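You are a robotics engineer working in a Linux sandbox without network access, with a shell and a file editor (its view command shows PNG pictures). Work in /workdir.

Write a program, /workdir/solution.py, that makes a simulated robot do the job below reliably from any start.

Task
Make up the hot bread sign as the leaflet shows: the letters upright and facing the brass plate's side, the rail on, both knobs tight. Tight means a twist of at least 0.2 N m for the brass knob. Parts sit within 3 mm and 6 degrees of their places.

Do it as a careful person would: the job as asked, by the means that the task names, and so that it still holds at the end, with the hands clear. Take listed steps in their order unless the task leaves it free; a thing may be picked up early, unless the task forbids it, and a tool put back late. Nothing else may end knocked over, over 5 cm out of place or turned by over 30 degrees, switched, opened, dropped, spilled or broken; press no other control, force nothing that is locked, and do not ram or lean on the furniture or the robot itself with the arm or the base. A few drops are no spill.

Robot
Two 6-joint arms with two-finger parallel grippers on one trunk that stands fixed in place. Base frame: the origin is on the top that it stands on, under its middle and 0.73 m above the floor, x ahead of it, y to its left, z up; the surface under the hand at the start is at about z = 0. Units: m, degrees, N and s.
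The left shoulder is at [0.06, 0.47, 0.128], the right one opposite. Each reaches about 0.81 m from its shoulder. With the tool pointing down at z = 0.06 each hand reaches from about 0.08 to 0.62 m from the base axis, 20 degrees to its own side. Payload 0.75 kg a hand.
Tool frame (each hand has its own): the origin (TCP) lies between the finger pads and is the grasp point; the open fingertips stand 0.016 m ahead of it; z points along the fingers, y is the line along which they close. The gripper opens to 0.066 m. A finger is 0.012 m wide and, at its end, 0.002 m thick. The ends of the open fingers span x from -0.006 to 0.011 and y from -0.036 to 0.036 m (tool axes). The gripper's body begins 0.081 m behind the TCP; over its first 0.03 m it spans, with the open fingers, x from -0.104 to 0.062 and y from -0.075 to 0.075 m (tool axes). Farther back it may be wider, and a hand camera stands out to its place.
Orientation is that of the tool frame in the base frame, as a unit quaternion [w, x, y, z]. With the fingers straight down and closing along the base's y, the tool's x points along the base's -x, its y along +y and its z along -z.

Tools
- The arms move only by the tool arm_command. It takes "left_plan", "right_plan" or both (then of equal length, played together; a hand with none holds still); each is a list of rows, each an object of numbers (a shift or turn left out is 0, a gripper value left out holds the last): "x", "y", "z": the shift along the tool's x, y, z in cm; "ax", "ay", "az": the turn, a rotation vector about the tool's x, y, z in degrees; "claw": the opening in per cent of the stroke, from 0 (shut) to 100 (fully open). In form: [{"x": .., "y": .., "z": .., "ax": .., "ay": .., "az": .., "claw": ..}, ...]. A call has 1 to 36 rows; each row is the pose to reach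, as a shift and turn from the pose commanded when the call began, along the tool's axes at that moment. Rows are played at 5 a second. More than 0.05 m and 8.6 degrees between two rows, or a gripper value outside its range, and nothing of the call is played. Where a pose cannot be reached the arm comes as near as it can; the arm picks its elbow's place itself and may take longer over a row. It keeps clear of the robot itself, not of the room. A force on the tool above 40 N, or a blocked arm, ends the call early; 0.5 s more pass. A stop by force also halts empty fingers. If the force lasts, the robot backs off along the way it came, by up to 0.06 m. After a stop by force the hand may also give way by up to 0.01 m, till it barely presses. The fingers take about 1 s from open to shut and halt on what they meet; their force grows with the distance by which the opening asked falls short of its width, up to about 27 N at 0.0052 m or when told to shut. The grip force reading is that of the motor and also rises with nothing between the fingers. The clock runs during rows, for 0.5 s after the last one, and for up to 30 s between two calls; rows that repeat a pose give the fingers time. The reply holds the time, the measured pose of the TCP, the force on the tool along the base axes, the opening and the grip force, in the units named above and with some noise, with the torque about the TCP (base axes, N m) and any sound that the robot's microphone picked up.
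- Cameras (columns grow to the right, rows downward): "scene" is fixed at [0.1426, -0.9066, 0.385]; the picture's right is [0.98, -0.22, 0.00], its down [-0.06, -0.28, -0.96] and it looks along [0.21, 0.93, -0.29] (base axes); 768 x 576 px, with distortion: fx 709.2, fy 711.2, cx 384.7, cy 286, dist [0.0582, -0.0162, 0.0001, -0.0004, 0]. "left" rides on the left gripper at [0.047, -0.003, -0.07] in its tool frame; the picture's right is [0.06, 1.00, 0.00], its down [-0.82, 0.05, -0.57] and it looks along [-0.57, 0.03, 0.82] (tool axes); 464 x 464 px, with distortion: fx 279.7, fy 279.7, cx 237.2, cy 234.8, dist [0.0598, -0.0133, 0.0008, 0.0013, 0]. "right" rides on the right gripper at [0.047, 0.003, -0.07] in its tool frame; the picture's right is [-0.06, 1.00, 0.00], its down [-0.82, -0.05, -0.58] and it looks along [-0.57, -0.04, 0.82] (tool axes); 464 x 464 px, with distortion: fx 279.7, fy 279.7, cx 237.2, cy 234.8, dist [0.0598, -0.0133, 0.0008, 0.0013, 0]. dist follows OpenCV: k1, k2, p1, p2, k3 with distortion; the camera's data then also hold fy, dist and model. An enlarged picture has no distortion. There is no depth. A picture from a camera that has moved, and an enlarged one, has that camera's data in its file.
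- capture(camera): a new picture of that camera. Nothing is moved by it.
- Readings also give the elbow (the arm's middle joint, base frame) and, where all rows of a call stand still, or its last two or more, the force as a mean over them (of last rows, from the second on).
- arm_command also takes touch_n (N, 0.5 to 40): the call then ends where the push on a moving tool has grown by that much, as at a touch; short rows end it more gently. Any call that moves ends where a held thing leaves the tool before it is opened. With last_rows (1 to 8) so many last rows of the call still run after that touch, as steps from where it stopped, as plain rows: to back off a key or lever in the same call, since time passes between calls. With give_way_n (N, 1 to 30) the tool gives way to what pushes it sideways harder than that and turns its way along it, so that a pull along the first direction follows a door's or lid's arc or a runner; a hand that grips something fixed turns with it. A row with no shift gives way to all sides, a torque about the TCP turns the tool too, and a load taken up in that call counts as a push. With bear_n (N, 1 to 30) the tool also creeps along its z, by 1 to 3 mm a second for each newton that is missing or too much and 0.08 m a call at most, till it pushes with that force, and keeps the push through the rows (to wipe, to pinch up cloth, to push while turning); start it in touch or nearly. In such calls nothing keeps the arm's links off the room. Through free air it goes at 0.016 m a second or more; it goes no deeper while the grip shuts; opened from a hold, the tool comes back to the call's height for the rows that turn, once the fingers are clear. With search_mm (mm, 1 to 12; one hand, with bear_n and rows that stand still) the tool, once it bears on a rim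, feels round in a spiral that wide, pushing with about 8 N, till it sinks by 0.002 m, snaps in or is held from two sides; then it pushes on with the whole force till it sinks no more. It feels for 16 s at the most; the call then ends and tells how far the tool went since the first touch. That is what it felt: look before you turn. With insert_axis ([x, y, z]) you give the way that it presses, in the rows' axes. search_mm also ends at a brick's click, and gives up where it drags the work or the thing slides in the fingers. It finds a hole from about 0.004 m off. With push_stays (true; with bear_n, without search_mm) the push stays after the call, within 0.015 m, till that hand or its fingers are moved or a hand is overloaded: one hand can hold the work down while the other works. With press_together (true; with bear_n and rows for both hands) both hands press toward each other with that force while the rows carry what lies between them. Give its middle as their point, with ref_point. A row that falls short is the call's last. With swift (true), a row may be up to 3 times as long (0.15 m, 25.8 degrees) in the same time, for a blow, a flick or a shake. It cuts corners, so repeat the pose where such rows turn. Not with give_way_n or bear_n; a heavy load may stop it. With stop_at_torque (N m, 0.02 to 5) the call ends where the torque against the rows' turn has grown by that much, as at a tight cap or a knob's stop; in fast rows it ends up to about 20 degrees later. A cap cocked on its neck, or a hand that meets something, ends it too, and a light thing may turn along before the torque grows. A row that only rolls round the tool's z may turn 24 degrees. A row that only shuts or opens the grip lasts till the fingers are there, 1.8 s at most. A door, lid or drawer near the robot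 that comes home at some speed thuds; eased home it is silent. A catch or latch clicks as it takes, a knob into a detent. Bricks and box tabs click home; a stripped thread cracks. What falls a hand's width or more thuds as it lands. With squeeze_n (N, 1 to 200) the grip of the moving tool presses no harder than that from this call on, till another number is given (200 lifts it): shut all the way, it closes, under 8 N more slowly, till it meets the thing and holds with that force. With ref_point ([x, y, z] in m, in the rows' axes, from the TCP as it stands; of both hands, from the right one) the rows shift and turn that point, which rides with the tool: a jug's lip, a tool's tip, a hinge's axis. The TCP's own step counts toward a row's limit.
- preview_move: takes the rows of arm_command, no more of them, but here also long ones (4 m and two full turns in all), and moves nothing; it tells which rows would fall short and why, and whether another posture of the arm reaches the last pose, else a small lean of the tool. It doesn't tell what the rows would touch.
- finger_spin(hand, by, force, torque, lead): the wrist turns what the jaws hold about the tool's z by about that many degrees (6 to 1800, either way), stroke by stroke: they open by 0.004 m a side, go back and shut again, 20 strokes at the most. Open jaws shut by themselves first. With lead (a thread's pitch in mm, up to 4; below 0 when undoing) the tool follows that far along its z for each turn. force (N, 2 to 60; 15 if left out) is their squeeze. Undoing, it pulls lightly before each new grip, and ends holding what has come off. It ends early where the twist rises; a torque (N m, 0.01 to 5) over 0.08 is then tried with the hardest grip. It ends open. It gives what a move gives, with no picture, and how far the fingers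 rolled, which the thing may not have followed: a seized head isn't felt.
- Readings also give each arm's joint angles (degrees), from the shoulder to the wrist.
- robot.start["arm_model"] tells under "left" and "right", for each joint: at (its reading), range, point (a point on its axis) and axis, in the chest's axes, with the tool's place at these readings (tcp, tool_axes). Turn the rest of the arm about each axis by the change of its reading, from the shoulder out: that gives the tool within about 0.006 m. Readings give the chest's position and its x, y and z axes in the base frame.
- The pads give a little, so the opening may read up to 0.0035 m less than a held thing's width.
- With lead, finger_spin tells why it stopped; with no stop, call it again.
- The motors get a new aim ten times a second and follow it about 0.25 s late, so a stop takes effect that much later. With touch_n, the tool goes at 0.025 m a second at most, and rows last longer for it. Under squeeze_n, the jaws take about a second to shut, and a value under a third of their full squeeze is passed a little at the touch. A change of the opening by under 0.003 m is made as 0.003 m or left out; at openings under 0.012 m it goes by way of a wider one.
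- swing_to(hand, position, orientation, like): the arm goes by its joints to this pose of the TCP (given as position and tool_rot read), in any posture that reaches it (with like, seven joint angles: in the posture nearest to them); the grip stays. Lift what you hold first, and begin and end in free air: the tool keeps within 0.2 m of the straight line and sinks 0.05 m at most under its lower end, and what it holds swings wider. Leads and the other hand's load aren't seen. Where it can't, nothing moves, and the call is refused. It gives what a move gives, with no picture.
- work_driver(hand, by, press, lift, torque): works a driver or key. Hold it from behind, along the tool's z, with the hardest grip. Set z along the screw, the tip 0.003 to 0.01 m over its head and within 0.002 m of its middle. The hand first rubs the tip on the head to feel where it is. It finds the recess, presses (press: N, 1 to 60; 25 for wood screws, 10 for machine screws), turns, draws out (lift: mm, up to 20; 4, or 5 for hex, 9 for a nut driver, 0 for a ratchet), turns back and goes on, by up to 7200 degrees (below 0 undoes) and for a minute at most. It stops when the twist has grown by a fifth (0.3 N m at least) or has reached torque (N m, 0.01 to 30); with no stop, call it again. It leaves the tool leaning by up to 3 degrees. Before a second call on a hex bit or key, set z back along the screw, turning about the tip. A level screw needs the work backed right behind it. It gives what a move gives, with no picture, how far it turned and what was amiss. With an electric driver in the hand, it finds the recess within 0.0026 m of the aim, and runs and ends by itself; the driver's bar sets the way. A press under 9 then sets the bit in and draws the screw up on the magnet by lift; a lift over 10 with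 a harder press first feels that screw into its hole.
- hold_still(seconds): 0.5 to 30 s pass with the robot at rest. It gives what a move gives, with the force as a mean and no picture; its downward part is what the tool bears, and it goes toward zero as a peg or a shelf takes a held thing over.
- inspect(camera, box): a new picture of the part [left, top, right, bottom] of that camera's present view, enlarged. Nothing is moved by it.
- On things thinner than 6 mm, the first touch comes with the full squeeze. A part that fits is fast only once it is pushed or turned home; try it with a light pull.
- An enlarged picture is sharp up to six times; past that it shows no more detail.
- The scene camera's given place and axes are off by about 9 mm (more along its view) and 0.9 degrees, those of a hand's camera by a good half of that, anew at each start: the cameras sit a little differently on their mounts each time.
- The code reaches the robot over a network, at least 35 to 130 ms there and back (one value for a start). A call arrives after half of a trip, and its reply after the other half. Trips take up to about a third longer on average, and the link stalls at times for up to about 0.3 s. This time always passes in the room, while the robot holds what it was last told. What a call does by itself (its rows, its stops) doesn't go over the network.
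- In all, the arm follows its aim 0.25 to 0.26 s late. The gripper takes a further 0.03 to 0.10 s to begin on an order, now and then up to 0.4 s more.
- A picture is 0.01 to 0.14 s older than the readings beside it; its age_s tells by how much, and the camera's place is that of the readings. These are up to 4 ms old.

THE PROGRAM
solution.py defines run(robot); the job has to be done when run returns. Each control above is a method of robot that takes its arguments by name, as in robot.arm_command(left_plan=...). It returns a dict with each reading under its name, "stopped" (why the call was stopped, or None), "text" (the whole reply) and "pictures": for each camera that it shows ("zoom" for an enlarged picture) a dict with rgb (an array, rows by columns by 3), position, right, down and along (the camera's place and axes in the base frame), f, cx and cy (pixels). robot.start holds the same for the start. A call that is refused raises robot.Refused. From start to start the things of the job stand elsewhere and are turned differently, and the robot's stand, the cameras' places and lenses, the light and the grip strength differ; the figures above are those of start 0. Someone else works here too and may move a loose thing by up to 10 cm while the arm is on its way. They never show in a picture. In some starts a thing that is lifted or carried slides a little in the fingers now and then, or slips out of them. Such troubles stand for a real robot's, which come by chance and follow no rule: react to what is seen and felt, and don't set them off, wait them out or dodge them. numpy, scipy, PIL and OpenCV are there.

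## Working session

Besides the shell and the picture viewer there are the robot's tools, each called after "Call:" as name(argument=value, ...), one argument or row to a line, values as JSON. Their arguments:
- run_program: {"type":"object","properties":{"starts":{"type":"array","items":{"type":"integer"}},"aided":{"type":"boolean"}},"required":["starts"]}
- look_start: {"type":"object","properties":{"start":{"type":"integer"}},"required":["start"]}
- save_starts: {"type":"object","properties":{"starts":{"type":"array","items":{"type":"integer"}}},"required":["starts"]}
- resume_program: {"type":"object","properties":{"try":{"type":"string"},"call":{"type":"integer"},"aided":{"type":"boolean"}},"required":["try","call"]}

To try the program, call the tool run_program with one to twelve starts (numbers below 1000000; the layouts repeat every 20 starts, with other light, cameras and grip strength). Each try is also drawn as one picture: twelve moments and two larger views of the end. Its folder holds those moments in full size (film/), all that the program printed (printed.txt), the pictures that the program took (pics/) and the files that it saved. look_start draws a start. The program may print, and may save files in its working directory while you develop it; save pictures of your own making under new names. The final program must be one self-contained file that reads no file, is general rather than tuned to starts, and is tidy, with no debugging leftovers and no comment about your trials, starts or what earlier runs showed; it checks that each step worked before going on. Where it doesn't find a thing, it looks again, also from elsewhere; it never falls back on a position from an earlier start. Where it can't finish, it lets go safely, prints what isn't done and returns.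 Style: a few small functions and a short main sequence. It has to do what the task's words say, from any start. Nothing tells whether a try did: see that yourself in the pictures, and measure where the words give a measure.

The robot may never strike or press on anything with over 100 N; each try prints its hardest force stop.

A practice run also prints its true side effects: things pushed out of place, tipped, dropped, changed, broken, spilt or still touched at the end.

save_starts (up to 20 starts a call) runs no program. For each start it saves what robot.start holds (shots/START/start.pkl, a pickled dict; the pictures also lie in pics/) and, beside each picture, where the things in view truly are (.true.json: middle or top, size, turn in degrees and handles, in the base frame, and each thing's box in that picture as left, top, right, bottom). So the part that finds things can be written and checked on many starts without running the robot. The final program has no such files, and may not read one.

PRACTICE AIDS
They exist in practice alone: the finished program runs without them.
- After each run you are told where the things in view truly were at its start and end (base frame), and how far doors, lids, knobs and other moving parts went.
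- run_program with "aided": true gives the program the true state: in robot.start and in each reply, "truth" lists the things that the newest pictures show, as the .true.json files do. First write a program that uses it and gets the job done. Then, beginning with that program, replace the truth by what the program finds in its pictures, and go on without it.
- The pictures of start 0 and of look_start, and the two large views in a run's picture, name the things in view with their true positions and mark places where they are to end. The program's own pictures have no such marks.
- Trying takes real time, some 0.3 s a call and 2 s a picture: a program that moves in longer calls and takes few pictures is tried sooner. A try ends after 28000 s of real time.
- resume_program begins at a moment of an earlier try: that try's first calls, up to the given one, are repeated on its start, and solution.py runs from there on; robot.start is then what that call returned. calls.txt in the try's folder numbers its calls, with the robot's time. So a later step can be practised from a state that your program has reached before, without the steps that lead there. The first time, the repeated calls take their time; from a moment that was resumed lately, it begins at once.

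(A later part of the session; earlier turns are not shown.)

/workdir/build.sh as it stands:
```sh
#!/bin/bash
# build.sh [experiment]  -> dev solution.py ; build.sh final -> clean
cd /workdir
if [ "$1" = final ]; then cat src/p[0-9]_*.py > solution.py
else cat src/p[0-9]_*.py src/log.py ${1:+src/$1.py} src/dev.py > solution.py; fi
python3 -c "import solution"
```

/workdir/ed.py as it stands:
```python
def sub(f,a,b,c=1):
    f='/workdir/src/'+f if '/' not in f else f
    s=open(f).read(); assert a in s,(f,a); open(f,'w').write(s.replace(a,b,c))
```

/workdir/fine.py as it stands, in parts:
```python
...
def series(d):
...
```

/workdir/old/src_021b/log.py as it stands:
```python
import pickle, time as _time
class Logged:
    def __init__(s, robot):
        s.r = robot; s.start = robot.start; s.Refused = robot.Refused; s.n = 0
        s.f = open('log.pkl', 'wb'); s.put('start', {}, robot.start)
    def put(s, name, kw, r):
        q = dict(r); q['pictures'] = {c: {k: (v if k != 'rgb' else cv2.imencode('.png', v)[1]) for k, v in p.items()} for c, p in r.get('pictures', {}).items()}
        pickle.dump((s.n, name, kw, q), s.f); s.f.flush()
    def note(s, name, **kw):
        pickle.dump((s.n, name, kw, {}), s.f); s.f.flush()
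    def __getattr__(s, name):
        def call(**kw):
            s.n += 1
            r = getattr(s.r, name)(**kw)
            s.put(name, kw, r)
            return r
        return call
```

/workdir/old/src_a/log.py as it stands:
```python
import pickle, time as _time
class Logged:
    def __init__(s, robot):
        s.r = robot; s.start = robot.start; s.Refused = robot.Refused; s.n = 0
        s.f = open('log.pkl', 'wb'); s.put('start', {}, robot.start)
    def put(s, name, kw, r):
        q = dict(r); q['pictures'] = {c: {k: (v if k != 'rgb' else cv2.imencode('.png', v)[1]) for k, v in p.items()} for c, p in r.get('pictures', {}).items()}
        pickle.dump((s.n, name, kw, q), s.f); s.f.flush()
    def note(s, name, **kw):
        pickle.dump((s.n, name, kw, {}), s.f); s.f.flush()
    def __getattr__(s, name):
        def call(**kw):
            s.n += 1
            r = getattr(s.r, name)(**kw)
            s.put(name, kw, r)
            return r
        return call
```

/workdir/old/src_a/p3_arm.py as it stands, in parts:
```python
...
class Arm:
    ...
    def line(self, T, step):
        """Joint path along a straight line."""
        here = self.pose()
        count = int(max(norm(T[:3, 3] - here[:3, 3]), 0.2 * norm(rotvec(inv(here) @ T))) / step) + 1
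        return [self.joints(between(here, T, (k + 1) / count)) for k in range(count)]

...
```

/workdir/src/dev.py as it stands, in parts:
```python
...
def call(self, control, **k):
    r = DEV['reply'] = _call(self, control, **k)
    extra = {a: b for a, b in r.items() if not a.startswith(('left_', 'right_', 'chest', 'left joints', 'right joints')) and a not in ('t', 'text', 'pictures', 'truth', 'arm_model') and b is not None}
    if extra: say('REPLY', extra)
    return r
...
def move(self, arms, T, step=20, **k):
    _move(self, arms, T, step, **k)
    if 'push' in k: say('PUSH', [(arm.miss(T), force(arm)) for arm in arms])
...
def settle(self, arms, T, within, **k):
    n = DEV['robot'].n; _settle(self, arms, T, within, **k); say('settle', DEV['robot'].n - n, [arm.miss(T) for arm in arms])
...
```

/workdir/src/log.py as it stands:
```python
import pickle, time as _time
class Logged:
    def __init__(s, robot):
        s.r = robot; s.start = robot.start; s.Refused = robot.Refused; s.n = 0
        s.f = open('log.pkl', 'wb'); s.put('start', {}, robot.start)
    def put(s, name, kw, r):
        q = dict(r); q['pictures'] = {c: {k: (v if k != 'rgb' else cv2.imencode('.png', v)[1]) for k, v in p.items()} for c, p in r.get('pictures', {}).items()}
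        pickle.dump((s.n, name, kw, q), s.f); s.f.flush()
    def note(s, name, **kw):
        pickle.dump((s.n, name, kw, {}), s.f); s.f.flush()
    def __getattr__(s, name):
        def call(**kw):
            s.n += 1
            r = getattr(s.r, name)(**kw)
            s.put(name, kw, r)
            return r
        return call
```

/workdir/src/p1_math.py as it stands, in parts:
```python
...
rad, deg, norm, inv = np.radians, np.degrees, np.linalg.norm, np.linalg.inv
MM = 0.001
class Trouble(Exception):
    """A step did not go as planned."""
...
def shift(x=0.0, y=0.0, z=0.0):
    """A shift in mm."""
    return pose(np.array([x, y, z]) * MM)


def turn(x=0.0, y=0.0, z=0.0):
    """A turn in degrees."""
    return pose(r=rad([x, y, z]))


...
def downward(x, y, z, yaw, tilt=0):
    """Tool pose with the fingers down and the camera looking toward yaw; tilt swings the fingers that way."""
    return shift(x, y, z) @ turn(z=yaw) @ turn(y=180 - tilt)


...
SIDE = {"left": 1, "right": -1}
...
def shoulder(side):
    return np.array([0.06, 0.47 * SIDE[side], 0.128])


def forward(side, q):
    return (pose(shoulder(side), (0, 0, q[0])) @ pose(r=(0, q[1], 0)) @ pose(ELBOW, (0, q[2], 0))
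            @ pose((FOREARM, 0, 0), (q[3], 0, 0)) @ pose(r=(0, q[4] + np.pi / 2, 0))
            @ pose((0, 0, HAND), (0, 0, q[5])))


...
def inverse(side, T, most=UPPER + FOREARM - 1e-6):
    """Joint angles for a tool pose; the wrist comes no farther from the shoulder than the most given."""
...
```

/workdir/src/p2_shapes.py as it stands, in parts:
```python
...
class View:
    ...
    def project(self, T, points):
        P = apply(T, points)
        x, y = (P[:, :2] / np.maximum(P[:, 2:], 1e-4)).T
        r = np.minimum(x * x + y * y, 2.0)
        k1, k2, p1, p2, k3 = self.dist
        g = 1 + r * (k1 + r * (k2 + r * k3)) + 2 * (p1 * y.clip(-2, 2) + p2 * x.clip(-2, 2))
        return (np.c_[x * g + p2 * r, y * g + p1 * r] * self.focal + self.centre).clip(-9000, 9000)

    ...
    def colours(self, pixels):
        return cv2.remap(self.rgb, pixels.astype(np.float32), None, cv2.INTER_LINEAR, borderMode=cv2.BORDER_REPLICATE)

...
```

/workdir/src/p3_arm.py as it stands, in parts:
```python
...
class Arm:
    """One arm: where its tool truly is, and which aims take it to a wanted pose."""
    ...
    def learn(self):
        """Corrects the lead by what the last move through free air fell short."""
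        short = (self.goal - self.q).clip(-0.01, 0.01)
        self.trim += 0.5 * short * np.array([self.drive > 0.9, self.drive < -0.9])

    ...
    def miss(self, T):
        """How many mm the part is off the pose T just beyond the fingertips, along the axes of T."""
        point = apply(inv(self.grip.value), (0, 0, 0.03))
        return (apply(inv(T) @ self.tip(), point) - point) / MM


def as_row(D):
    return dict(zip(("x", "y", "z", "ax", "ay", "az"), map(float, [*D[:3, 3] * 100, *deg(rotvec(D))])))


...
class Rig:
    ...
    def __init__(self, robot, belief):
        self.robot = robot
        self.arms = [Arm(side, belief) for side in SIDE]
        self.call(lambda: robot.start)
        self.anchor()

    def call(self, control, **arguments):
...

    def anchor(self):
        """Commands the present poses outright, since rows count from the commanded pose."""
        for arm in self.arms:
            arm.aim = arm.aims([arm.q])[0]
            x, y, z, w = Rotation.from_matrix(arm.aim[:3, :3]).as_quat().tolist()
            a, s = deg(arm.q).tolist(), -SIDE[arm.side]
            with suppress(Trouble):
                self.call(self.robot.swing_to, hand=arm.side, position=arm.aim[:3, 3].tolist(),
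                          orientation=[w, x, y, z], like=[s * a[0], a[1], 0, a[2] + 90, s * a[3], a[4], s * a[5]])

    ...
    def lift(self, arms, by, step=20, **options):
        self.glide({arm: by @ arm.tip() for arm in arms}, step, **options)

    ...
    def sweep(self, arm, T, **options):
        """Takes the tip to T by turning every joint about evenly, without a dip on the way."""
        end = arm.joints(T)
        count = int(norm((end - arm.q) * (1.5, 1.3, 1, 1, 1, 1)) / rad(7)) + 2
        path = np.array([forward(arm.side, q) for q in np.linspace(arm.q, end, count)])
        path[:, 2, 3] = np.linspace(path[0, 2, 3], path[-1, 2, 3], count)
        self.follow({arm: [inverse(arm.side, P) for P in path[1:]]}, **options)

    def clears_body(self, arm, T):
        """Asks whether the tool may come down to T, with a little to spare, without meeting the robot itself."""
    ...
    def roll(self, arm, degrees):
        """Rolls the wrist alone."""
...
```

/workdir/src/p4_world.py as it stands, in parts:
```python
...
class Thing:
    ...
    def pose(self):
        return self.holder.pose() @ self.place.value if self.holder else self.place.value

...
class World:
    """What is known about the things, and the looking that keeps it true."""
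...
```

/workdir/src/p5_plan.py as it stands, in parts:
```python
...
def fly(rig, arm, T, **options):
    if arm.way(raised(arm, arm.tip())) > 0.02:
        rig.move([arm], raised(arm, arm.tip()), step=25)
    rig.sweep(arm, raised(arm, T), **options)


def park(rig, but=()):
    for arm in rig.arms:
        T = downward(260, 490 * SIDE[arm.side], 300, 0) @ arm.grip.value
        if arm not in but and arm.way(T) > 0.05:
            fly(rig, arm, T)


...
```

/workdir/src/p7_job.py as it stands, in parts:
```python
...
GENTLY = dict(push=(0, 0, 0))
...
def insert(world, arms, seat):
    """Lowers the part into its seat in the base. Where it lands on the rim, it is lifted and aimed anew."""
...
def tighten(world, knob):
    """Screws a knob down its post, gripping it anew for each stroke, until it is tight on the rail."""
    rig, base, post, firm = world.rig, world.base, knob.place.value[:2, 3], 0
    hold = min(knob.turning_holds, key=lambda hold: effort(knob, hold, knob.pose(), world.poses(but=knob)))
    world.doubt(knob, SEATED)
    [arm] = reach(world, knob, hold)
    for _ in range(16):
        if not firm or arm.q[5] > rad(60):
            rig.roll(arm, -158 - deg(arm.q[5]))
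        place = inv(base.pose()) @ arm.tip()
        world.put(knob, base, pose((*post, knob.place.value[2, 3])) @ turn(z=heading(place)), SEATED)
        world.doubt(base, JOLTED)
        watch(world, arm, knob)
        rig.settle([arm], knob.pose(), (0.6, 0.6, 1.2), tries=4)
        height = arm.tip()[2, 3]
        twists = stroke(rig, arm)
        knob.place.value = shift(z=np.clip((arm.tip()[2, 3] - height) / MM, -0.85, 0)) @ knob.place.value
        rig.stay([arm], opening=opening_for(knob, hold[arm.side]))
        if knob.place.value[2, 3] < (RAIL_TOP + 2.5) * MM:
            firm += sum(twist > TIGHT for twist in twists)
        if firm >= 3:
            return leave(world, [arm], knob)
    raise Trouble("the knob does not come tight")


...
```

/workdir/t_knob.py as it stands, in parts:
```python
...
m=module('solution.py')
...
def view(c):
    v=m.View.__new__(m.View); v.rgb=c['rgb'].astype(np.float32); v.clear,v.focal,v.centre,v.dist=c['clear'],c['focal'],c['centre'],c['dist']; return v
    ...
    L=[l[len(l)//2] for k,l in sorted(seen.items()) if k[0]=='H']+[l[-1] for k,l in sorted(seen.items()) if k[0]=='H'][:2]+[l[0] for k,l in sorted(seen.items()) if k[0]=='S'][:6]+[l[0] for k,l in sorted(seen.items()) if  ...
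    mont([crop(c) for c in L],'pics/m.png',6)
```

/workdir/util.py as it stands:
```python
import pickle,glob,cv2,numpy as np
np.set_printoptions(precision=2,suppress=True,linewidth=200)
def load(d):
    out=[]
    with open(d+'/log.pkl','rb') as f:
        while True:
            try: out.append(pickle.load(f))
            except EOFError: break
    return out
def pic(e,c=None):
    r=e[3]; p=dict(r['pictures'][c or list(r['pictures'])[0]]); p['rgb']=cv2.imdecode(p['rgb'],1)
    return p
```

```bash
cd /workdir && export OMP_NUM_THREADS=1 OPENBLAS_NUM_THREADS=1; cp -r src old/src_023; cat > src/e16.py <<'E'


def run(robot):
    world = World(robot); rig = world.rig; arm = rig.arms[1]
    T = downward(260, -190, 260, 0)
    fly(rig, arm, T); rig.settle([arm], T, 2)
    def test(name, f, n=14):
        Q, F, P, t = [], [], [], []
        for k in range(n):
            r = f(); Q.append(deg(arm.q)); F.append(r['right_force']); P.append(np.array(r['right_position']) * 1000); t.append(r['t'])
        d = lambda X: (np.diff(X, axis=0).std(0) / 2**.5).round(2).tolist()
        print(name, 'q', d(Q), 'F', d(F), 'P', d(P), 'sd', np.std(P, 0).round(2).tolist(), round(np.diff(t).mean(), 1))
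    cmd = lambda rows, **k: rig.call(robot.arm_command, right_plan=rows, **k)
    test('hold', lambda: rig.call(robot.hold_still, seconds=1), 6)
    test('zero1', lambda: cmd([{'x': 0}]))
    test('zero8', lambda: cmd([{'x': 0}] * 8))
    test('tiny1', lambda: cmd([{'x': 0.001}]))
    test('tiny8', lambda: cmd([{'x': 0.001}] * 8))
    def updown(n=1, rep=0, **k):
        cmd([{'z': -1.5}]); return cmd([{'z': 1.5 * (i + 1) / n} for i in range(n)] + [{'z': 1.5}] * rep, **k)
    test('down1', lambda: updown())
    test('down6', lambda: updown(6))
    test('down1+5', lambda: updown(1, 5))
    test('down touch', lambda: updown(3, touch_n=39))
    def swing(dz=0):
        x, y, z, w = Rotation.from_matrix(arm.aim[:3, :3]).as_quat().tolist(); a, s = deg(arm.q).tolist(), 1
        return rig.call(robot.swing_to, hand='right', position=(arm.aim[:3, 3] + (0, 0, dz)).tolist(), orientation=[w, x, y, z], like=[s * a[0], a[1], 0, a[2] + 90, s * a[3], a[4], s * a[5]])
    test('swing', swing)
    test('swing down', lambda: (swing(0.015), swing())[1])
E
./build.sh e16
```

```text
(no output)
```

Call:
run_program(
  starts=[115],
  aided=true,
)

```text
start 115: the program ran to its end; ended at 244 s after 220 calls; force stops 0; side effects: none; picture: runs/024_start115/film.png
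truly, at the start (base frame, m): sign base middle [0.256, -0.005, 0.048], turned -94.0 degrees; letter e tile middle [0.202, 0.439, 0.035], turned -105.0 degrees; letter q tile middle [0.19, 0.395, 0.035], turned -105.0 degrees; letter t tile middle [0.26, 0.423, 0.055], turned -105.0 degrees; letter n tile middle [0.248, 0.379, 0.055], turned -105.0 degrees; letter u tile middle [0.194, -0.322, 0.035], turned -69.0 degrees; letter p tile middle [0.211, -0.364, 0.035], turned -69.0 degrees; letter o tile middle [0.25, -0.3, 0.055], turned -69.0 degrees; letter e tile middle [0.267, -0.342, 0.055], turned -69.0 degrees; accented letter a tile middle [0.284, -0.385, 0.055], turned -69.0 degrees; sign rail middle [0.405, -0.036, 0.026], turned -90.0 degrees; brass knob middle [0.547, 0.297, 0.013], turned -4.0 degrees; brass knob middle [0.47, -0.346, 0.013], turned -41.0 degrees; rail rest middle [0.405, -0.036, 0.009], turned -90.0 degrees; leaflet middle [0.588, -0.061, 0.133], turned -88.0 degrees; letter r tile middle [0.228, -0.407, 0.035], turned -69.0 degrees
truly, at the end (base frame, m): sign base middle [0.256, -0.005, 0.048], turned -94.0 degrees; letter e tile middle [0.202, 0.439, 0.035], turned -105.0 degrees; letter q tile middle [0.19, 0.395, 0.035], turned -105.0 degrees; letter t tile middle [0.26, 0.423, 0.055], turned -105.0 degrees; letter n tile middle [0.248, 0.379, 0.055], turned -105.0 degrees; letter u tile middle [0.194, -0.322, 0.035], turned -69.0 degrees; letter p tile middle [0.211, -0.364, 0.035], turned -69.0 degrees; letter o tile middle [0.25, -0.3, 0.055], turned -69.0 degrees; letter e tile middle [0.267, -0.342, 0.055], turned -69.0 degrees; accented letter a tile middle [0.284, -0.385, 0.055], turned -69.0 degrees; sign rail middle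 [0.405, -0.036, 0.026], turned -90.0 degrees; brass knob middle [0.547, 0.297, 0.013], turned -4.0 degrees; brass knob middle [0.47, -0.346, 0.013], turned -41.0 degrees; rail rest middle [0.405, -0.036, 0.009], turned -90.0 degrees; leaflet middle [0.588, -0.061, 0.133], turned -88.0 degrees; letter block middle [0.239, -0.353, 0.018], turned -69.0 degrees
hold q [0.0, 0.0, 0.0, 0.0, 0.0, 0.0] F [0.46, 0.45, 0.58] P [0.0, 0.0, 0.0] sd [0.0, 0.0, 0.0] 1.5
zero1 q [0.0, 0.0, 0.0, 0.0, 0.0, 0.0] F [0.46, 0.51, 0.72] P [0.0, 0.0, 0.0] sd [0.0, 0.0, 0.0] 0.7
zero8 q [0.0, 0.0, 0.0, 0.0, 0.0, 0.0] F [0.57, 0.43, 0.35] P [0.0, 0.0, 0.02] sd [0.0, 0.0, 0.05] 2.1
tiny1 q [0.0, 0.0, 0.01, 0.0, 0.0, 0.0] F [0.59, 0.59, 0.44] P [0.02, 0.02, 0.02] sd [0.04, 0.05, 0.03] 0.7
tiny8 q [0.0, 0.02, 0.02, 0.01, 0.03, 0.0] F [0.42, 0.56, 0.45] P [0.0, 0.0, 0.02] sd [0.0, 0.0, 0.05] 2.1
down1 q [0.03, 0.04, 0.12, 0.05, 0.07, 0.03] F [0.59, 0.57, 0.44] P [0.16, 0.17, 0.63] sd [0.3, 0.22, 0.6] 1.5
down6 q [0.03, 0.03, 0.06, 0.04, 0.06, 0.02] F [0.5, 0.34, 0.47] P [0.11, 0.07, 0.31] sd [0.1, 0.06, 0.35] 2.5
down1+5 q [0.05, 0.03, 0.09, 0.05, 0.06, 0.05] F [0.57, 0.34, 0.45] P [0.15, 0.17, 0.38] sd [0.16, 0.25, 0.48] 2.5
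down touch q [0.02, 0.03, 0.06, 0.02, 0.04, 0.02] F [0.49, 0.61, 0.56] P [0.13, 0.13, 0.4] sd [0.11, 0.12, 0.42] 1.9
swing q [0.0, 0.0, 0.0, 0.0, 0.0, 0.0] F [0.62, 0.39, 0.52] P [0.0, 0.0, 0.0] sd [0.0, 0.0, 0.0] 0.7
swing down q [0.02, 0.03, 0.04, 0.03, 0.04, 0.02] F [0.67, 0.66, 0.34] P [0.1, 0.1, 0.18] sd [0.11, 0.14, 0.2] 1.6
```

```bash
cd /workdir && export OMP_NUM_THREADS=1 OPENBLAS_NUM_THREADS=1; cat > src/e16.py <<'E'


def run(robot):
    world = World(robot); rig = world.rig; arm = rig.arms[1]
    T = downward(260, -190, 260, 0)
    fly(rig, arm, T); rig.settle([arm], T, 2)
    q0 = inverse('right', arm.aim); rng = np.random.default_rng(0)
    def test(name, f, n=14):
        Q, P = [], []
        for k in range(n):
            r = f(); Q.append(deg(arm.q - q0)); P.append(np.array(r['right_position']) * 1000)
        d = lambda X: (np.diff(X, axis=0).std(0) / 2**.5).round(2).tolist()
        print(name, 'q', d(Q), 'mean', np.mean(Q, 0).round(2).tolist(), 'P', d(P), 'sd', np.std(P, 0).round(2).tolist())
    def go(*ds, **k):
        A = [forward('right', q0 + rad(np.multiply(d, (1, 1, 1, 1, -1, 1)))) for d in ds]; rows = [as_row(inv(arm.aim) @ a) for a in A]; arm.aim = A[-1]
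        return rig.call(robot.arm_command, right_plan=rows, **k)
    def swing(d):
        arm.aim = forward('right', q0 + rad(np.multiply(d, (1, 1, 1, 1, -1, 1))))
        x, y, z, w = Rotation.from_matrix(arm.aim[:3, :3]).as_quat().tolist(); a, s = deg(arm.q).tolist(), 1
        return rig.call(robot.swing_to, hand='right', position=arm.aim[:3, 3].tolist(), orientation=[w, x, y, z], like=[s * a[0], a[1], 0, a[2] + 90, s * a[3], a[4], s * a[5]])
    B = np.array([1, 3, 2, 1, 1, 1.])
    test('1', lambda: (go(-B), go(0))[1])
    test('6', lambda: (go(-B), go(*np.linspace(-B, 0, 7)[1:]))[1])
    test('1+5', lambda: (go(-B), go(*[0] * 6))[1])
    test('taper', lambda: (go(-B), go(-B / 2, -B / 4, -B / 8, -B / 16, -B / 64, 0))[1])
    test('1,zero', lambda: (go(-B), go(0), go(0))[2])
    test('1,.3', lambda: (go(-B), go(-.3), go(0))[2])
    test('1,.1', lambda: (go(-B), go(-.1), go(0))[2])
    test('swing', lambda: (swing(-B), swing(0))[1])
    test('touch', lambda: (go(-B), go(0, touch_n=39))[1])
    test('walk', lambda: ([go(rng.normal(size=6) * .3) for _ in range(3)], go(-B), go(*np.linspace(-B, 0, 7)[1:]))[2])
E
./build.sh e16
```

```text
(no output)
```

Call:
run_program(
  starts=[115],
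  aided=true,
)

```text
start 115: the program ran to its end; ended at 350 s after 368 calls; force stops 0; side effects: none; picture: runs/025_start115/film.png
truly, at the start (base frame, m): sign base middle [0.256, -0.005, 0.048], turned -94.0 degrees; letter e tile middle [0.202, 0.439, 0.035], turned -105.0 degrees; letter q tile middle [0.19, 0.395, 0.035], turned -105.0 degrees; letter t tile middle [0.26, 0.423, 0.055], turned -105.0 degrees; letter n tile middle [0.248, 0.379, 0.055], turned -105.0 degrees; letter u tile middle [0.194, -0.322, 0.035], turned -69.0 degrees; letter p tile middle [0.211, -0.364, 0.035], turned -69.0 degrees; letter o tile middle [0.25, -0.3, 0.055], turned -69.0 degrees; letter e tile middle [0.267, -0.342, 0.055], turned -69.0 degrees; accented letter a tile middle [0.284, -0.385, 0.055], turned -69.0 degrees; sign rail middle [0.405, -0.036, 0.026], turned -90.0 degrees; brass knob middle [0.547, 0.297, 0.013], turned -4.0 degrees; brass knob middle [0.47, -0.346, 0.013], turned -41.0 degrees; rail rest middle [0.405, -0.036, 0.009], turned -90.0 degrees; leaflet middle [0.588, -0.061, 0.133], turned -88.0 degrees; letter r tile middle [0.228, -0.407, 0.035], turned -69.0 degrees
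truly, at the end (base frame, m): sign base middle [0.256, -0.005, 0.048], turned -94.0 degrees; letter e tile middle [0.202, 0.439, 0.035], turned -105.0 degrees; letter q tile middle [0.19, 0.395, 0.035], turned -105.0 degrees; letter t tile middle [0.26, 0.423, 0.055], turned -105.0 degrees; letter n tile middle [0.248, 0.379, 0.055], turned -105.0 degrees; letter u tile middle [0.194, -0.322, 0.035], turned -69.0 degrees; letter p tile middle [0.211, -0.364, 0.035], turned -69.0 degrees; letter o tile middle [0.25, -0.3, 0.055], turned -69.0 degrees; letter e tile middle [0.267, -0.342, 0.055], turned -69.0 degrees; accented letter a tile middle [0.284, -0.385, 0.055], turned -69.0 degrees; sign rail middle [0.405, -0.036, 0.026], turned -90.0 degrees; brass knob middle [0.547, 0.297, 0.013], turned -4.0 degrees; brass knob middle [0.47, -0.346, 0.013], turned -41.0 degrees; rail rest middle [0.405, -0.036, 0.009], turned -90.0 degrees; leaflet middle [0.588, -0.061, 0.133], turned -88.0 degrees; letter block middle [0.239, -0.353, 0.018], turned -69.0 degrees
1 q [0.11, 0.14, 0.21, 0.13, 0.18, 0.12] mean [-0.21, -0.08, -0.24, -0.2, 0.35, -0.19] P [0.45, 0.41, 0.49] sd [0.51, 0.49, 0.5]
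6 q [0.05, 0.13, 0.16, 0.06, 0.13, 0.11] mean [-0.14, 0.16, -0.43, -0.23, 0.36, -0.12] P [0.33, 0.42, 0.39] sd [0.33, 0.5, 0.4]
1+5 q [0.05, 0.13, 0.12, 0.14, 0.09, 0.07] mean [-0.17, 0.11, -0.5, -0.17, 0.44, -0.09] P [0.4, 0.68, 0.41] sd [0.56, 0.63, 0.48]
taper q [0.03, 0.08, 0.14, 0.08, 0.14, 0.07] mean [-0.26, 0.27, -0.73, -0.12, 0.42, -0.25] P [0.26, 0.41, 0.44] sd [0.26, 0.4, 0.4]
1,zero q [0.08, 0.15, 0.17, 0.1, 0.15, 0.13] mean [-0.25, 0.35, -0.86, -0.13, 0.58, -0.23] P [0.34, 0.66, 0.25] sd [0.42, 0.83, 0.46]
1,.3 q [0.09, 0.08, 0.11, 0.09, 0.13, 0.1] mean [-0.26, 0.4, -0.89, -0.12, 0.56, -0.22] P [0.37, 0.31, 0.34] sd [0.33, 0.51, 0.61]
1,.1 q [0.08, 0.09, 0.14, 0.14, 0.15, 0.13] mean [-0.22, 0.5, -0.86, -0.21, 0.45, -0.09] P [0.5, 0.37, 0.52] sd [0.66, 0.49, 0.67]
swing q [0.08, 0.09, 0.1, 0.1, 0.13, 0.09] mean [-0.17, -0.05, -0.19, -0.2, 0.28, -0.18] P [0.29, 0.23, 0.18] sd [0.27, 0.19, 0.16]
touch q [0.08, 0.13, 0.15, 0.09, 0.16, 0.13] mean [-0.1, 0.06, -0.23, -0.24, 0.26, -0.1] P [0.51, 0.41, 0.35] sd [0.55, 0.54, 0.5]
walk q [0.03, 0.08, 0.11, 0.05, 0.1, 0.09] mean [-0.14, 0.08, -0.38, -0.19, 0.3, -0.13] P [0.32, 0.27, 0.31] sd [0.37, 0.36, 0.32]
```

```bash
cd /workdir && export OMP_NUM_THREADS=1 OPENBLAS_NUM_THREADS=1; ./build.sh; cat > /tmp/n2.py <<'E'
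import sys; sys.path.insert(0,'/workdir')
from fine import *
for d in sorted(glob.glob('runs/023_*'))[:8]:
    for s,S in series(d).items():
        X=[]
        for (n0,_,q0,t0),(n,rows,q,t) in zip(S,S[1:]):
            if rows is not None: X.append((rows[-1]-q,q-q0))
        X=np.array(X); out=[]
        for P in np.array_split(X,4):
            with np.errstate(all='ignore'): out.append([round(float((np.median(P[P[:,1,j]>.3,0,j])+np.median(P[P[:,1,j]<-.3,0,j]))/2),2) for j in (0,2,3,4,5)])
        print(d[-3:],s[0],len(X),*out)
E
python -W ignore /tmp/n2.py; python - <<'E'
import sys; sys.path.insert(0,'/workdir')
from util import *
L=load('/workdir/runs/025_start115')
for e in L[10:12]: print(e[2]); print(e[3]['text'][:1500])
E
```

```text
110 l 397 [0.0, -0.36, -0.04, 0.02, 0.11] [-0.02, -0.38, -0.04, 0.07, -0.01] [0.16, -0.51, -0.08, 0.15, 0.4] [nan, nan, -0.15, 0.19, 0.56]
110 r 364 [-0.02, -0.38, 0.08, 0.03, -0.09] [-0.06, -0.43, -0.01, 0.1, -0.04] [-0.14, -0.48, 0.12, 0.14, 0.01] [-0.08, -0.39, 0.42, 0.25, -0.09]
113 l 320 [0.09, -0.42, -0.0, -0.09, 0.03] [-0.01, -0.54, 0.02, 0.03, 0.07] [nan, -0.5, 0.09, 0.11, 0.22] [nan, -0.81, nan, nan, 0.13]
113 r 395 [0.04, -0.32, 0.08, 0.01, -0.06] [-0.02, -0.24, 0.06, -0.06, 0.01] [-0.09, -0.17, 0.12, -0.17, 0.04] [nan, -0.22, 0.58, -0.25, 0.08]
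114 l 142 [0.02, -0.36, 0.02, -0.06, 0.04] [-0.02, -0.44, 0.01, 0.03, -0.04] [-0.04, -0.53, 0.08, 0.08, -0.06] [-0.19, -0.33, 0.09, -0.04, -0.12]
114 r 194 [-0.09, -0.34, 0.0, 0.06, -0.05] [-0.02, -0.41, 0.16, 0.03, -0.06] [-0.15, -0.38, 0.1, -0.05, -0.04] [-0.14, -0.37, 0.08, -0.1, -0.2]
115 l 341 [0.03, -0.33, 0.05, -0.07, 0.04] [-0.02, -0.32, -0.1, -0.21, -0.06] [-0.11, -0.51, 0.01, -0.07, -0.21] [-0.13, -0.3, 0.05, -0.09, -0.21]
115 r 378 [0.05, -0.42, 0.01, 0.02, 0.0] [0.04, -0.34, 0.01, 0.01, 0.12] [-0.07, -0.32, 0.0, -0.01, -0.06] [-0.13, -0.54, 0.01, 0.15, -0.11]
119 l 362 [0.05, -0.36, -0.03, -0.06, 0.05] [0.05, -0.51, -0.06, -0.09, 0.08] [-0.03, nan, nan, -0.2, 0.27] [0.29, nan, 0.25, 0.05, 0.49]
119 r 444 [0.05, -0.51, 0.02, 0.0, 0.12] [0.07, -0.28, -0.06, -0.02, 0.01] [0.01, -0.41, 0.0, -0.05, 0.23] [0.04, -0.33, 0.23, -0.07, 0.37]
121 l 554 [-0.05, -0.38, -0.02, -0.08, -0.03] [0.04, -0.36, -0.06, -0.08, -0.0] [0.07, -0.24, -0.04, -0.15, 0.1] [0.14, -0.2, 0.12, -0.27, 0.14]
121 r 358 [-0.0, -0.37, 0.0, -0.12, 0.04] [-0.01, -0.54, -0.07, 0.07, 0.02] [nan, -0.52, nan, 0.11, 0.06] [nan, -0.56, nan, 0.35, 0.2]
122 l 181 [-0.01, -0.36, 0.0, 0.02, 0.0] [0.05, -0.33, -0.14, -0.07, 0.04] [0.01, -0.33, 0.04, -0.03, 0.01] [0.01, -0.51, -0.02, 0.11, -0.07]
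122 r 208 [-0.02, -0.33, 0.08, -0.05, -0.11] [0.04, -0.25, -0.01, -0.18, -0.1] [-0.07, -0.34, 0.1, -0.11, 0.01] [0.09, -0.26, 0.14, -0.03, -0.05]
123 l 456 [0.02, -0.29, -0.01, -0.04, 0.01] [0.03, -0.24, -0.16, -0.19, 0.15] [0.02, -0.3, -0.12, -0.04, -0.02] [0.02, -0.48, -0.01, 0.13, -0.06]
123 r 410 [-0.06, -0.49, 0.05, 0.01, -0.05] [0.11, -0.49, -0.03, 0.09, 0.08] [nan, -0.53, nan, 0.37, 0.21] [0.01, -0.34, -0.0, -0.03, 0.36]
{'right_plan': [{'x': 0.6113741099392722, 'y': 0.8676524977163119, 'z': 2.8846203873082787, 'ax': 2.61382696456776, 'ay': 3.1978222374046013, 'az': -0.1578851849754272}]}
t: 9.9
left_position: [0.3529, 0.0341, 0.2243]
left_tool_rot: [-0.002, 0.001, 1.0, 0.002]
left_force: [5.1, -8.0, 5.4]
left_wrist_torque: [0.3, 0.12, 0.05]
left_width: 0.066
left_grasp_force: 0.0
left_joint angles: [56.1, 44.7, 0.0, 20.8, 0.1, 114.8, 56.0]
left_elbow: [0.201, 0.26, 0.2999]
right_position: [0.2592, -0.1919, 0.2773]
right_tool_rot: [0.018, 0.002, 1.0, 0.019]
right_force: [2.0, 1.0, 7.5]
right_wrist_torque: [-0.43, 0.18, 0.02]
right_width: 0.066
right_grasp_force: 0.2
right_joint angles: [54.5, -4.6, 0.0, 85.9, -0.3, 95.7, 54.6]
right_elbow: [0.081, -0.441, 0.4321]
right joints allow a turn about the tool's z of: [120.0, -230.0]
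chest position: [0.0001, 0.0001, 0.1279]
chest axes: [[1.0, 0.0, 0.0], [0.0, 1.0, 0.0], [0.0, 0.0, 1.0]]
{'right_plan': [{'x': -0.44809565287343145, 'y': -1.0004681943619198, 'z': -2.871568842273869, 'ax': -2.6138269645677608, 'ay': -3.1978222374046017, 'az': 0.1578851849754273}]}
t: 10.7
left_position: [0.3529, 0.0341, 0.2243]
left_tool_rot: [-0.002, 0.001, 1.0, 0.002]
left_force: [5.5, -9.4, 6.2]
left_wrist_torque: [0.36, 0.13, 0.04]
left_width: 0.066
left_grasp_force: 0.0
left_joint angles: [56.1, 44.7, 0.0, 20.8, 0.1, 114.8, 56.0]
left_elbow: [0.201, 0.26, 0.2999]
right_position: [0.2631, -0.1968, 0.2871]
right_tool_rot: [0.028, 0.001, 0.999, 0.028]
right_force: [-0.5, 1.2, -9.8]
right_wrist_torque: [0.44, -0.15, -0.02]
right_width: 0.066
right_grasp_force: 0.2
right_joint angles: [53.8, -5.7, 0.0, 85.3, -0.7, 95.9, 53.7]
right_elbow: [0.0771, -0.446, 0.4319]
right joints allow a turn about the tool's z of: [120.0, -220.0]
chest position: [0.0001, 0.0001, 0.1279]
chest axes: [[1.0, 0.0, 0.0], [0.0, 1.0, 0.0], [0.0, 0.0, 1.0]]
```

```bash
cd /workdir && export OMP_NUM_THREADS=1 OPENBLAS_NUM_THREADS=1; cat > src/e16.py <<'E'


def run(robot):
    world = World(robot); rig = world.rig; rng = np.random.default_rng(0); G = [0.5]
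    def learn(self):
        short = (self.goal - self.q).clip(-0.01, 0.01)
        self.trim += G[0] * short * np.array([self.drive > 0.9, self.drive < -0.9])
    Arm.learn = learn
    def press(arm, v, n):
        D = arm.aim[:3, :3].T @ v * MM
        rows = [as_row(pose(D * (k + 1) / n)) for k in range(n)]; arm.aim = arm.aim @ pose(D)
        rig.call(robot.arm_command, **{arm.side + '_plan': rows})
    def old(arm, M):
        rig.settle([arm], M(6), (1, 1, 2), tries=2)
        rig.settle([arm], M(2), (.45, .45, 1.5)); m = arm.miss(M(2))
        rig.move([arm], M(-2), 1.5, **GENTLY); return m
    def new(arm, M, fix=0):
        for _ in range(4):
            rig.settle([arm], M(6), (.6, .6, 2), tries=3)
            rig.move([arm], M(2), 1.5); m = arm.miss(M(2))
            if norm(m[:2]) < .45: break
        press(arm, M(0)[:3, :3] @ np.r_[-m[:2] * fix, -4], 3); return m
    def rel(arm, M):
        rig.settle([arm], M(6), (1, 1, 2), tries=2)
        rig.settle([arm], M(2), (.45, .45, 1.5)); m = arm.miss(M(2))
        rig.lift([arm], shift(z=-4), 1.5, **GENTLY); return m
    park(rig); R = {}
    for arm in rig.arms:
        s = SIDE[arm.side]; fly(rig, arm, downward(260, 200 * s, 200, 0))
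        for name, f, g in (('old.5', old, .5), ('old.15', old, .15), ('rel.15', rel, .15), ('new.3', new, .3)):
            G[0] = g
            for k in range(18):
                T = downward(rng.uniform(200, 380), s * rng.uniform(60, 190), 150, -90 * s); M = lambda z: shift(z=z) @ T @ turn(x=180) @ turn(x=180)
                rig.move([arm], M(45)); rig.anchor(); n = robot.n; rig.move([arm], M(20))
                m0 = f(arm, M); m = T[:3, :3] @ arm.miss(M(-2)); u = T[:3, 3] - shoulder(arm.side); u = u[:2] / norm(u[:2])
                R.setdefault(name, []).append((m[:2] @ u, m[1] * u[0] - m[0] * u[1], m[2], norm(m0[:2]), norm(m[:2]), robot.n - n))
        park(rig)
    for k, X in R.items(): print(k, np.mean(X, 0).round(2).tolist(), np.std(X, 0).round(2).tolist(), np.percentile(np.array(X)[:, 4], [50, 90]).round(2))
E
./build.sh e16
```

```text
(no output)
```

Call:
run_program(
  starts=[115,121],
  aided=true,
)

```text
start 115: the program ran to its end; ended at 1244 s after 1269 calls; force stops 0; side effects: none; picture: runs/026_start115/film.png
truly, at the start (base frame, m): sign base middle [0.256, -0.005, 0.048], turned -94.0 degrees; letter e tile middle [0.202, 0.439, 0.035], turned -105.0 degrees; letter q tile middle [0.19, 0.395, 0.035], turned -105.0 degrees; letter t tile middle [0.26, 0.423, 0.055], turned -105.0 degrees; letter n tile middle [0.248, 0.379, 0.055], turned -105.0 degrees; letter u tile middle [0.194, -0.322, 0.035], turned -69.0 degrees; letter p tile middle [0.211, -0.364, 0.035], turned -69.0 degrees; letter o tile middle [0.25, -0.3, 0.055], turned -69.0 degrees; letter e tile middle [0.267, -0.342, 0.055], turned -69.0 degrees; accented letter a tile middle [0.284, -0.385, 0.055], turned -69.0 degrees; sign rail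 middle [0.405, -0.036, 0.026], turned -90.0 degrees; brass knob middle [0.547, 0.297, 0.013], turned -4.0 degrees; brass knob middle [0.47, -0.346, 0.013], turned -41.0 degrees; rail rest middle [0.405, -0.036, 0.009], turned -90.0 degrees; leaflet middle [0.588, -0.061, 0.133], turned -88.0 degrees; letter r tile middle [0.228, -0.407, 0.035], turned -69.0 degrees
truly, at the end (base frame, m): sign base middle [0.256, -0.005, 0.048], turned -94.0 degrees; letter e tile middle [0.202, 0.439, 0.035], turned -105.0 degrees; letter u tile middle [0.194, -0.322, 0.035], turned -69.0 degrees; letter p tile middle [0.211, -0.364, 0.035], turned -69.0 degrees; letter o tile middle [0.25, -0.3, 0.055], turned -69.0 degrees; letter e tile middle [0.267, -0.342, 0.055], turned -69.0 degrees; accented letter a tile middle [0.284, -0.385, 0.055], turned -69.0 degrees; sign rail middle [0.405, -0.036, 0.026], turned -90.0 degrees; brass knob middle [0.547, 0.297, 0.013], turned -4.0 degrees; brass knob middle [0.47, -0.346, 0.013], turned -41.0 degrees; letter r tile middle [0.228, -0.407, 0.035], turned -69.0 degrees; letter block middle [0.239, -0.353, 0.018], turned -69.0 degrees
old.5 [0.03, 0.13, -0.4, 0.39, 0.44, 5.78] [0.31, 0.38, 0.66, 0.29, 0.25, 1.81] [0.41 0.85]
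old.15 [0.09, 0.04, -0.31, 0.32, 0.4, 5.31] [0.35, 0.29, 0.7, 0.22, 0.23, 1.58] [0.34 0.74]
rel.15 [0.05, 0.04, -0.47, 0.29, 0.45, 5.0] [0.45, 0.29, 0.74, 0.14, 0.28, 1.29] [0.41 0.84]
new.3 [-1.13, -0.01, 3.83, 0.31, 1.18, 6.86] [0.55, 0.28, 0.83, 0.13, 0.54, 2.88] [1.17 1.82]

start 121: the program ran to its end; ended at 1463 s after 1366 calls; force stops 0; side effects: none; picture: runs/026_start121/film.png
truly, at the start (base frame, m): sign base middle [0.266, 0.045, 0.048], turned -74.0 degrees; letter e tile middle [0.357, 0.423, 0.035], turned -90.0 degrees; letter q tile middle [0.357, 0.377, 0.035], turned -90.0 degrees; letter t tile middle [0.417, 0.423, 0.055], turned -90.0 degrees; letter n tile middle [0.417, 0.377, 0.055], turned -90.0 degrees; letter u tile middle [0.18, -0.256, 0.035], turned -81.0 degrees; letter p tile middle [0.187, -0.302, 0.035], turned -81.0 degrees; letter o tile middle [0.239, -0.247, 0.055], turned -81.0 degrees; letter e tile middle [0.246, -0.293, 0.055], turned -81.0 degrees; accented letter a tile middle [0.253, -0.338, 0.055], turned -81.0 degrees; sign rail middle [0.436, 0.031, 0.026], turned -99.0 degrees; brass knob middle [0.181, 0.416, 0.013], turned 164.0 degrees; brass knob middle [0.512, -0.254, 0.013], turned -27.0 degrees; letter block middle [0.217, -0.297, 0.018], turned -81.0 degrees; letter r tile middle [0.194, -0.347, 0.035], turned -81.0 degrees; rail rest middle [0.436, 0.031, 0.009], turned -99.0 degrees
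truly, at the end (base frame, m): sign base middle [0.266, 0.045, 0.048], turned -74.0 degrees; letter e tile middle [0.357, 0.423, 0.035], turned -90.0 degrees; letter t tile middle [0.417, 0.423, 0.055], turned -90.0 degrees; letter u tile middle [0.18, -0.256, 0.035], turned -81.0 degrees; letter p tile middle [0.187, -0.302, 0.035], turned -81.0 degrees; letter o tile middle [0.239, -0.247, 0.055], turned -81.0 degrees; letter e tile middle [0.246, -0.293, 0.055], turned -81.0 degrees; accented letter a tile middle [0.253, -0.338, 0.055], turned -81.0 degrees; sign rail middle [0.436, 0.031, 0.026], turned -99.0 degrees; brass knob middle [0.181, 0.416, 0.013], turned 164.0 degrees; brass knob middle [0.512, -0.254, 0.013], turned -27.0 degrees; letter r tile middle [0.194, -0.347, 0.035], turned -81.0 degrees; letter block middle [0.387, 0.377, 0.018], turned -90.0 degrees; letter block middle [0.217, -0.297, 0.018], turned -81.0 degrees
old.5 [-0.05, -0.06, -0.51, 0.36, 0.61, 6.22] [0.6, 0.32, 1.1, 0.2, 0.32, 1.7] [0.61 0.99]
old.15 [-0.09, 0.01, -0.62, 0.35, 0.5, 6.06] [0.47, 0.28, 1.08, 0.3, 0.24, 1.76] [0.43 0.81]
rel.15 [-0.15, -0.05, -0.71, 0.42, 0.64, 6.08] [0.64, 0.37, 0.95, 0.32, 0.39, 1.71] [0.52 1.24]
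new.3 [-1.33, 0.06, 3.57, 0.3, 1.4, 7.31] [0.69, 0.31, 1.13, 0.16, 0.63, 3.45] [1.28 2.26]
```

```bash
cd /workdir && export OMP_NUM_THREADS=1 OPENBLAS_NUM_THREADS=1; cat ed.py; python - <<'E'
from ed import sub
sub('p3_arm.py','self.trim += 0.5 * short','self.trim += 0.15 * short')
sub('p3_arm.py','''    def anchor(self):
        """Commands the present poses outright, since rows count from the commanded pose."""
        for arm in self.arms:''','''    def anchor(self, arms):
        """Commands the present poses outright, since rows count from the commanded pose and their errors add up."""
        for arm in arms:''')
sub('p3_arm.py','''        self.call(lambda: robot.start)
        self.anchor()''','''        self.call(lambda: robot.start)
        self.anchor(self.arms)''')
sub('p3_arm.py','''            self.anchor()
            raise Trouble(f"the arm fell''','''            self.anchor(paths)
            raise Trouble(f"the arm fell''')
sub('p3_arm.py','''            self.anchor()
            raise Trouble(f"the wrist''','''            self.anchor([arm])
            raise Trouble(f"the wrist''')
sub('p3_arm.py','''for P in path[1:]]}, **options)
''','''for P in path[1:]]}, **options)
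        self.anchor([arm])
''')
sub('p7_job.py','''            rig.roll(arm, -158 - deg(arm.q[5]))
''','''            rig.roll(arm, -158 - deg(arm.q[5]))
            rig.anchor([arm])
''')
E
./build.sh; cat > /tmp/k1.py <<'E'
import sys; sys.path.insert(0,'/workdir')
from t_knob import *
rows=[];rows2=[]
for c in C:
    if c['kind']=='H' and c['truth'] and c['truth']['tilt']<=1 and c['ok']:
        v=view(c); T=c['T1']; eye=m.inv(T)[:3,3]; a0=np.arctan2(eye[1],eye[0]); r=np.arange(7,18,.04); row=[]
        for da in (0,np.pi):
            a=a0+da+np.linspace(-.5,.5,21); P=np.stack([np.outer(np.cos(a),r),np.outer(np.sin(a),r),np.full((21,len(r)),20)],-1)*.001
            row.append(v.colours(v.project(T,P.reshape(-1,3)).reshape(21,-1,2)).mean(0))
        rows.append(np.vstack(row))
im=(255*(np.array(rows)[...,::-1]/255)**.7).astype(np.uint8); im=cv2.resize(im,None,fx=2,fy=8,interpolation=cv2.INTER_NEAREST)
for k in range(2):
  for r in range(7,18): x=int((r-7)/.04*2)+k*550; cv2.line(im,(x,0),(x,14),(255,255,255)); cv2.putText(im,str(r),(x+2,12),0,.4,(255,255,255))
cv2.imwrite('pics/m.png',im)
E
python /tmp/k1.py
```

```text
def sub(f,a,b,c=1):
    f='/workdir/src/'+f if '/' not in f else f
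    s=open(f).read(); assert a in s,(f,a); open(f,'w').write(s.replace(a,b,c))
```

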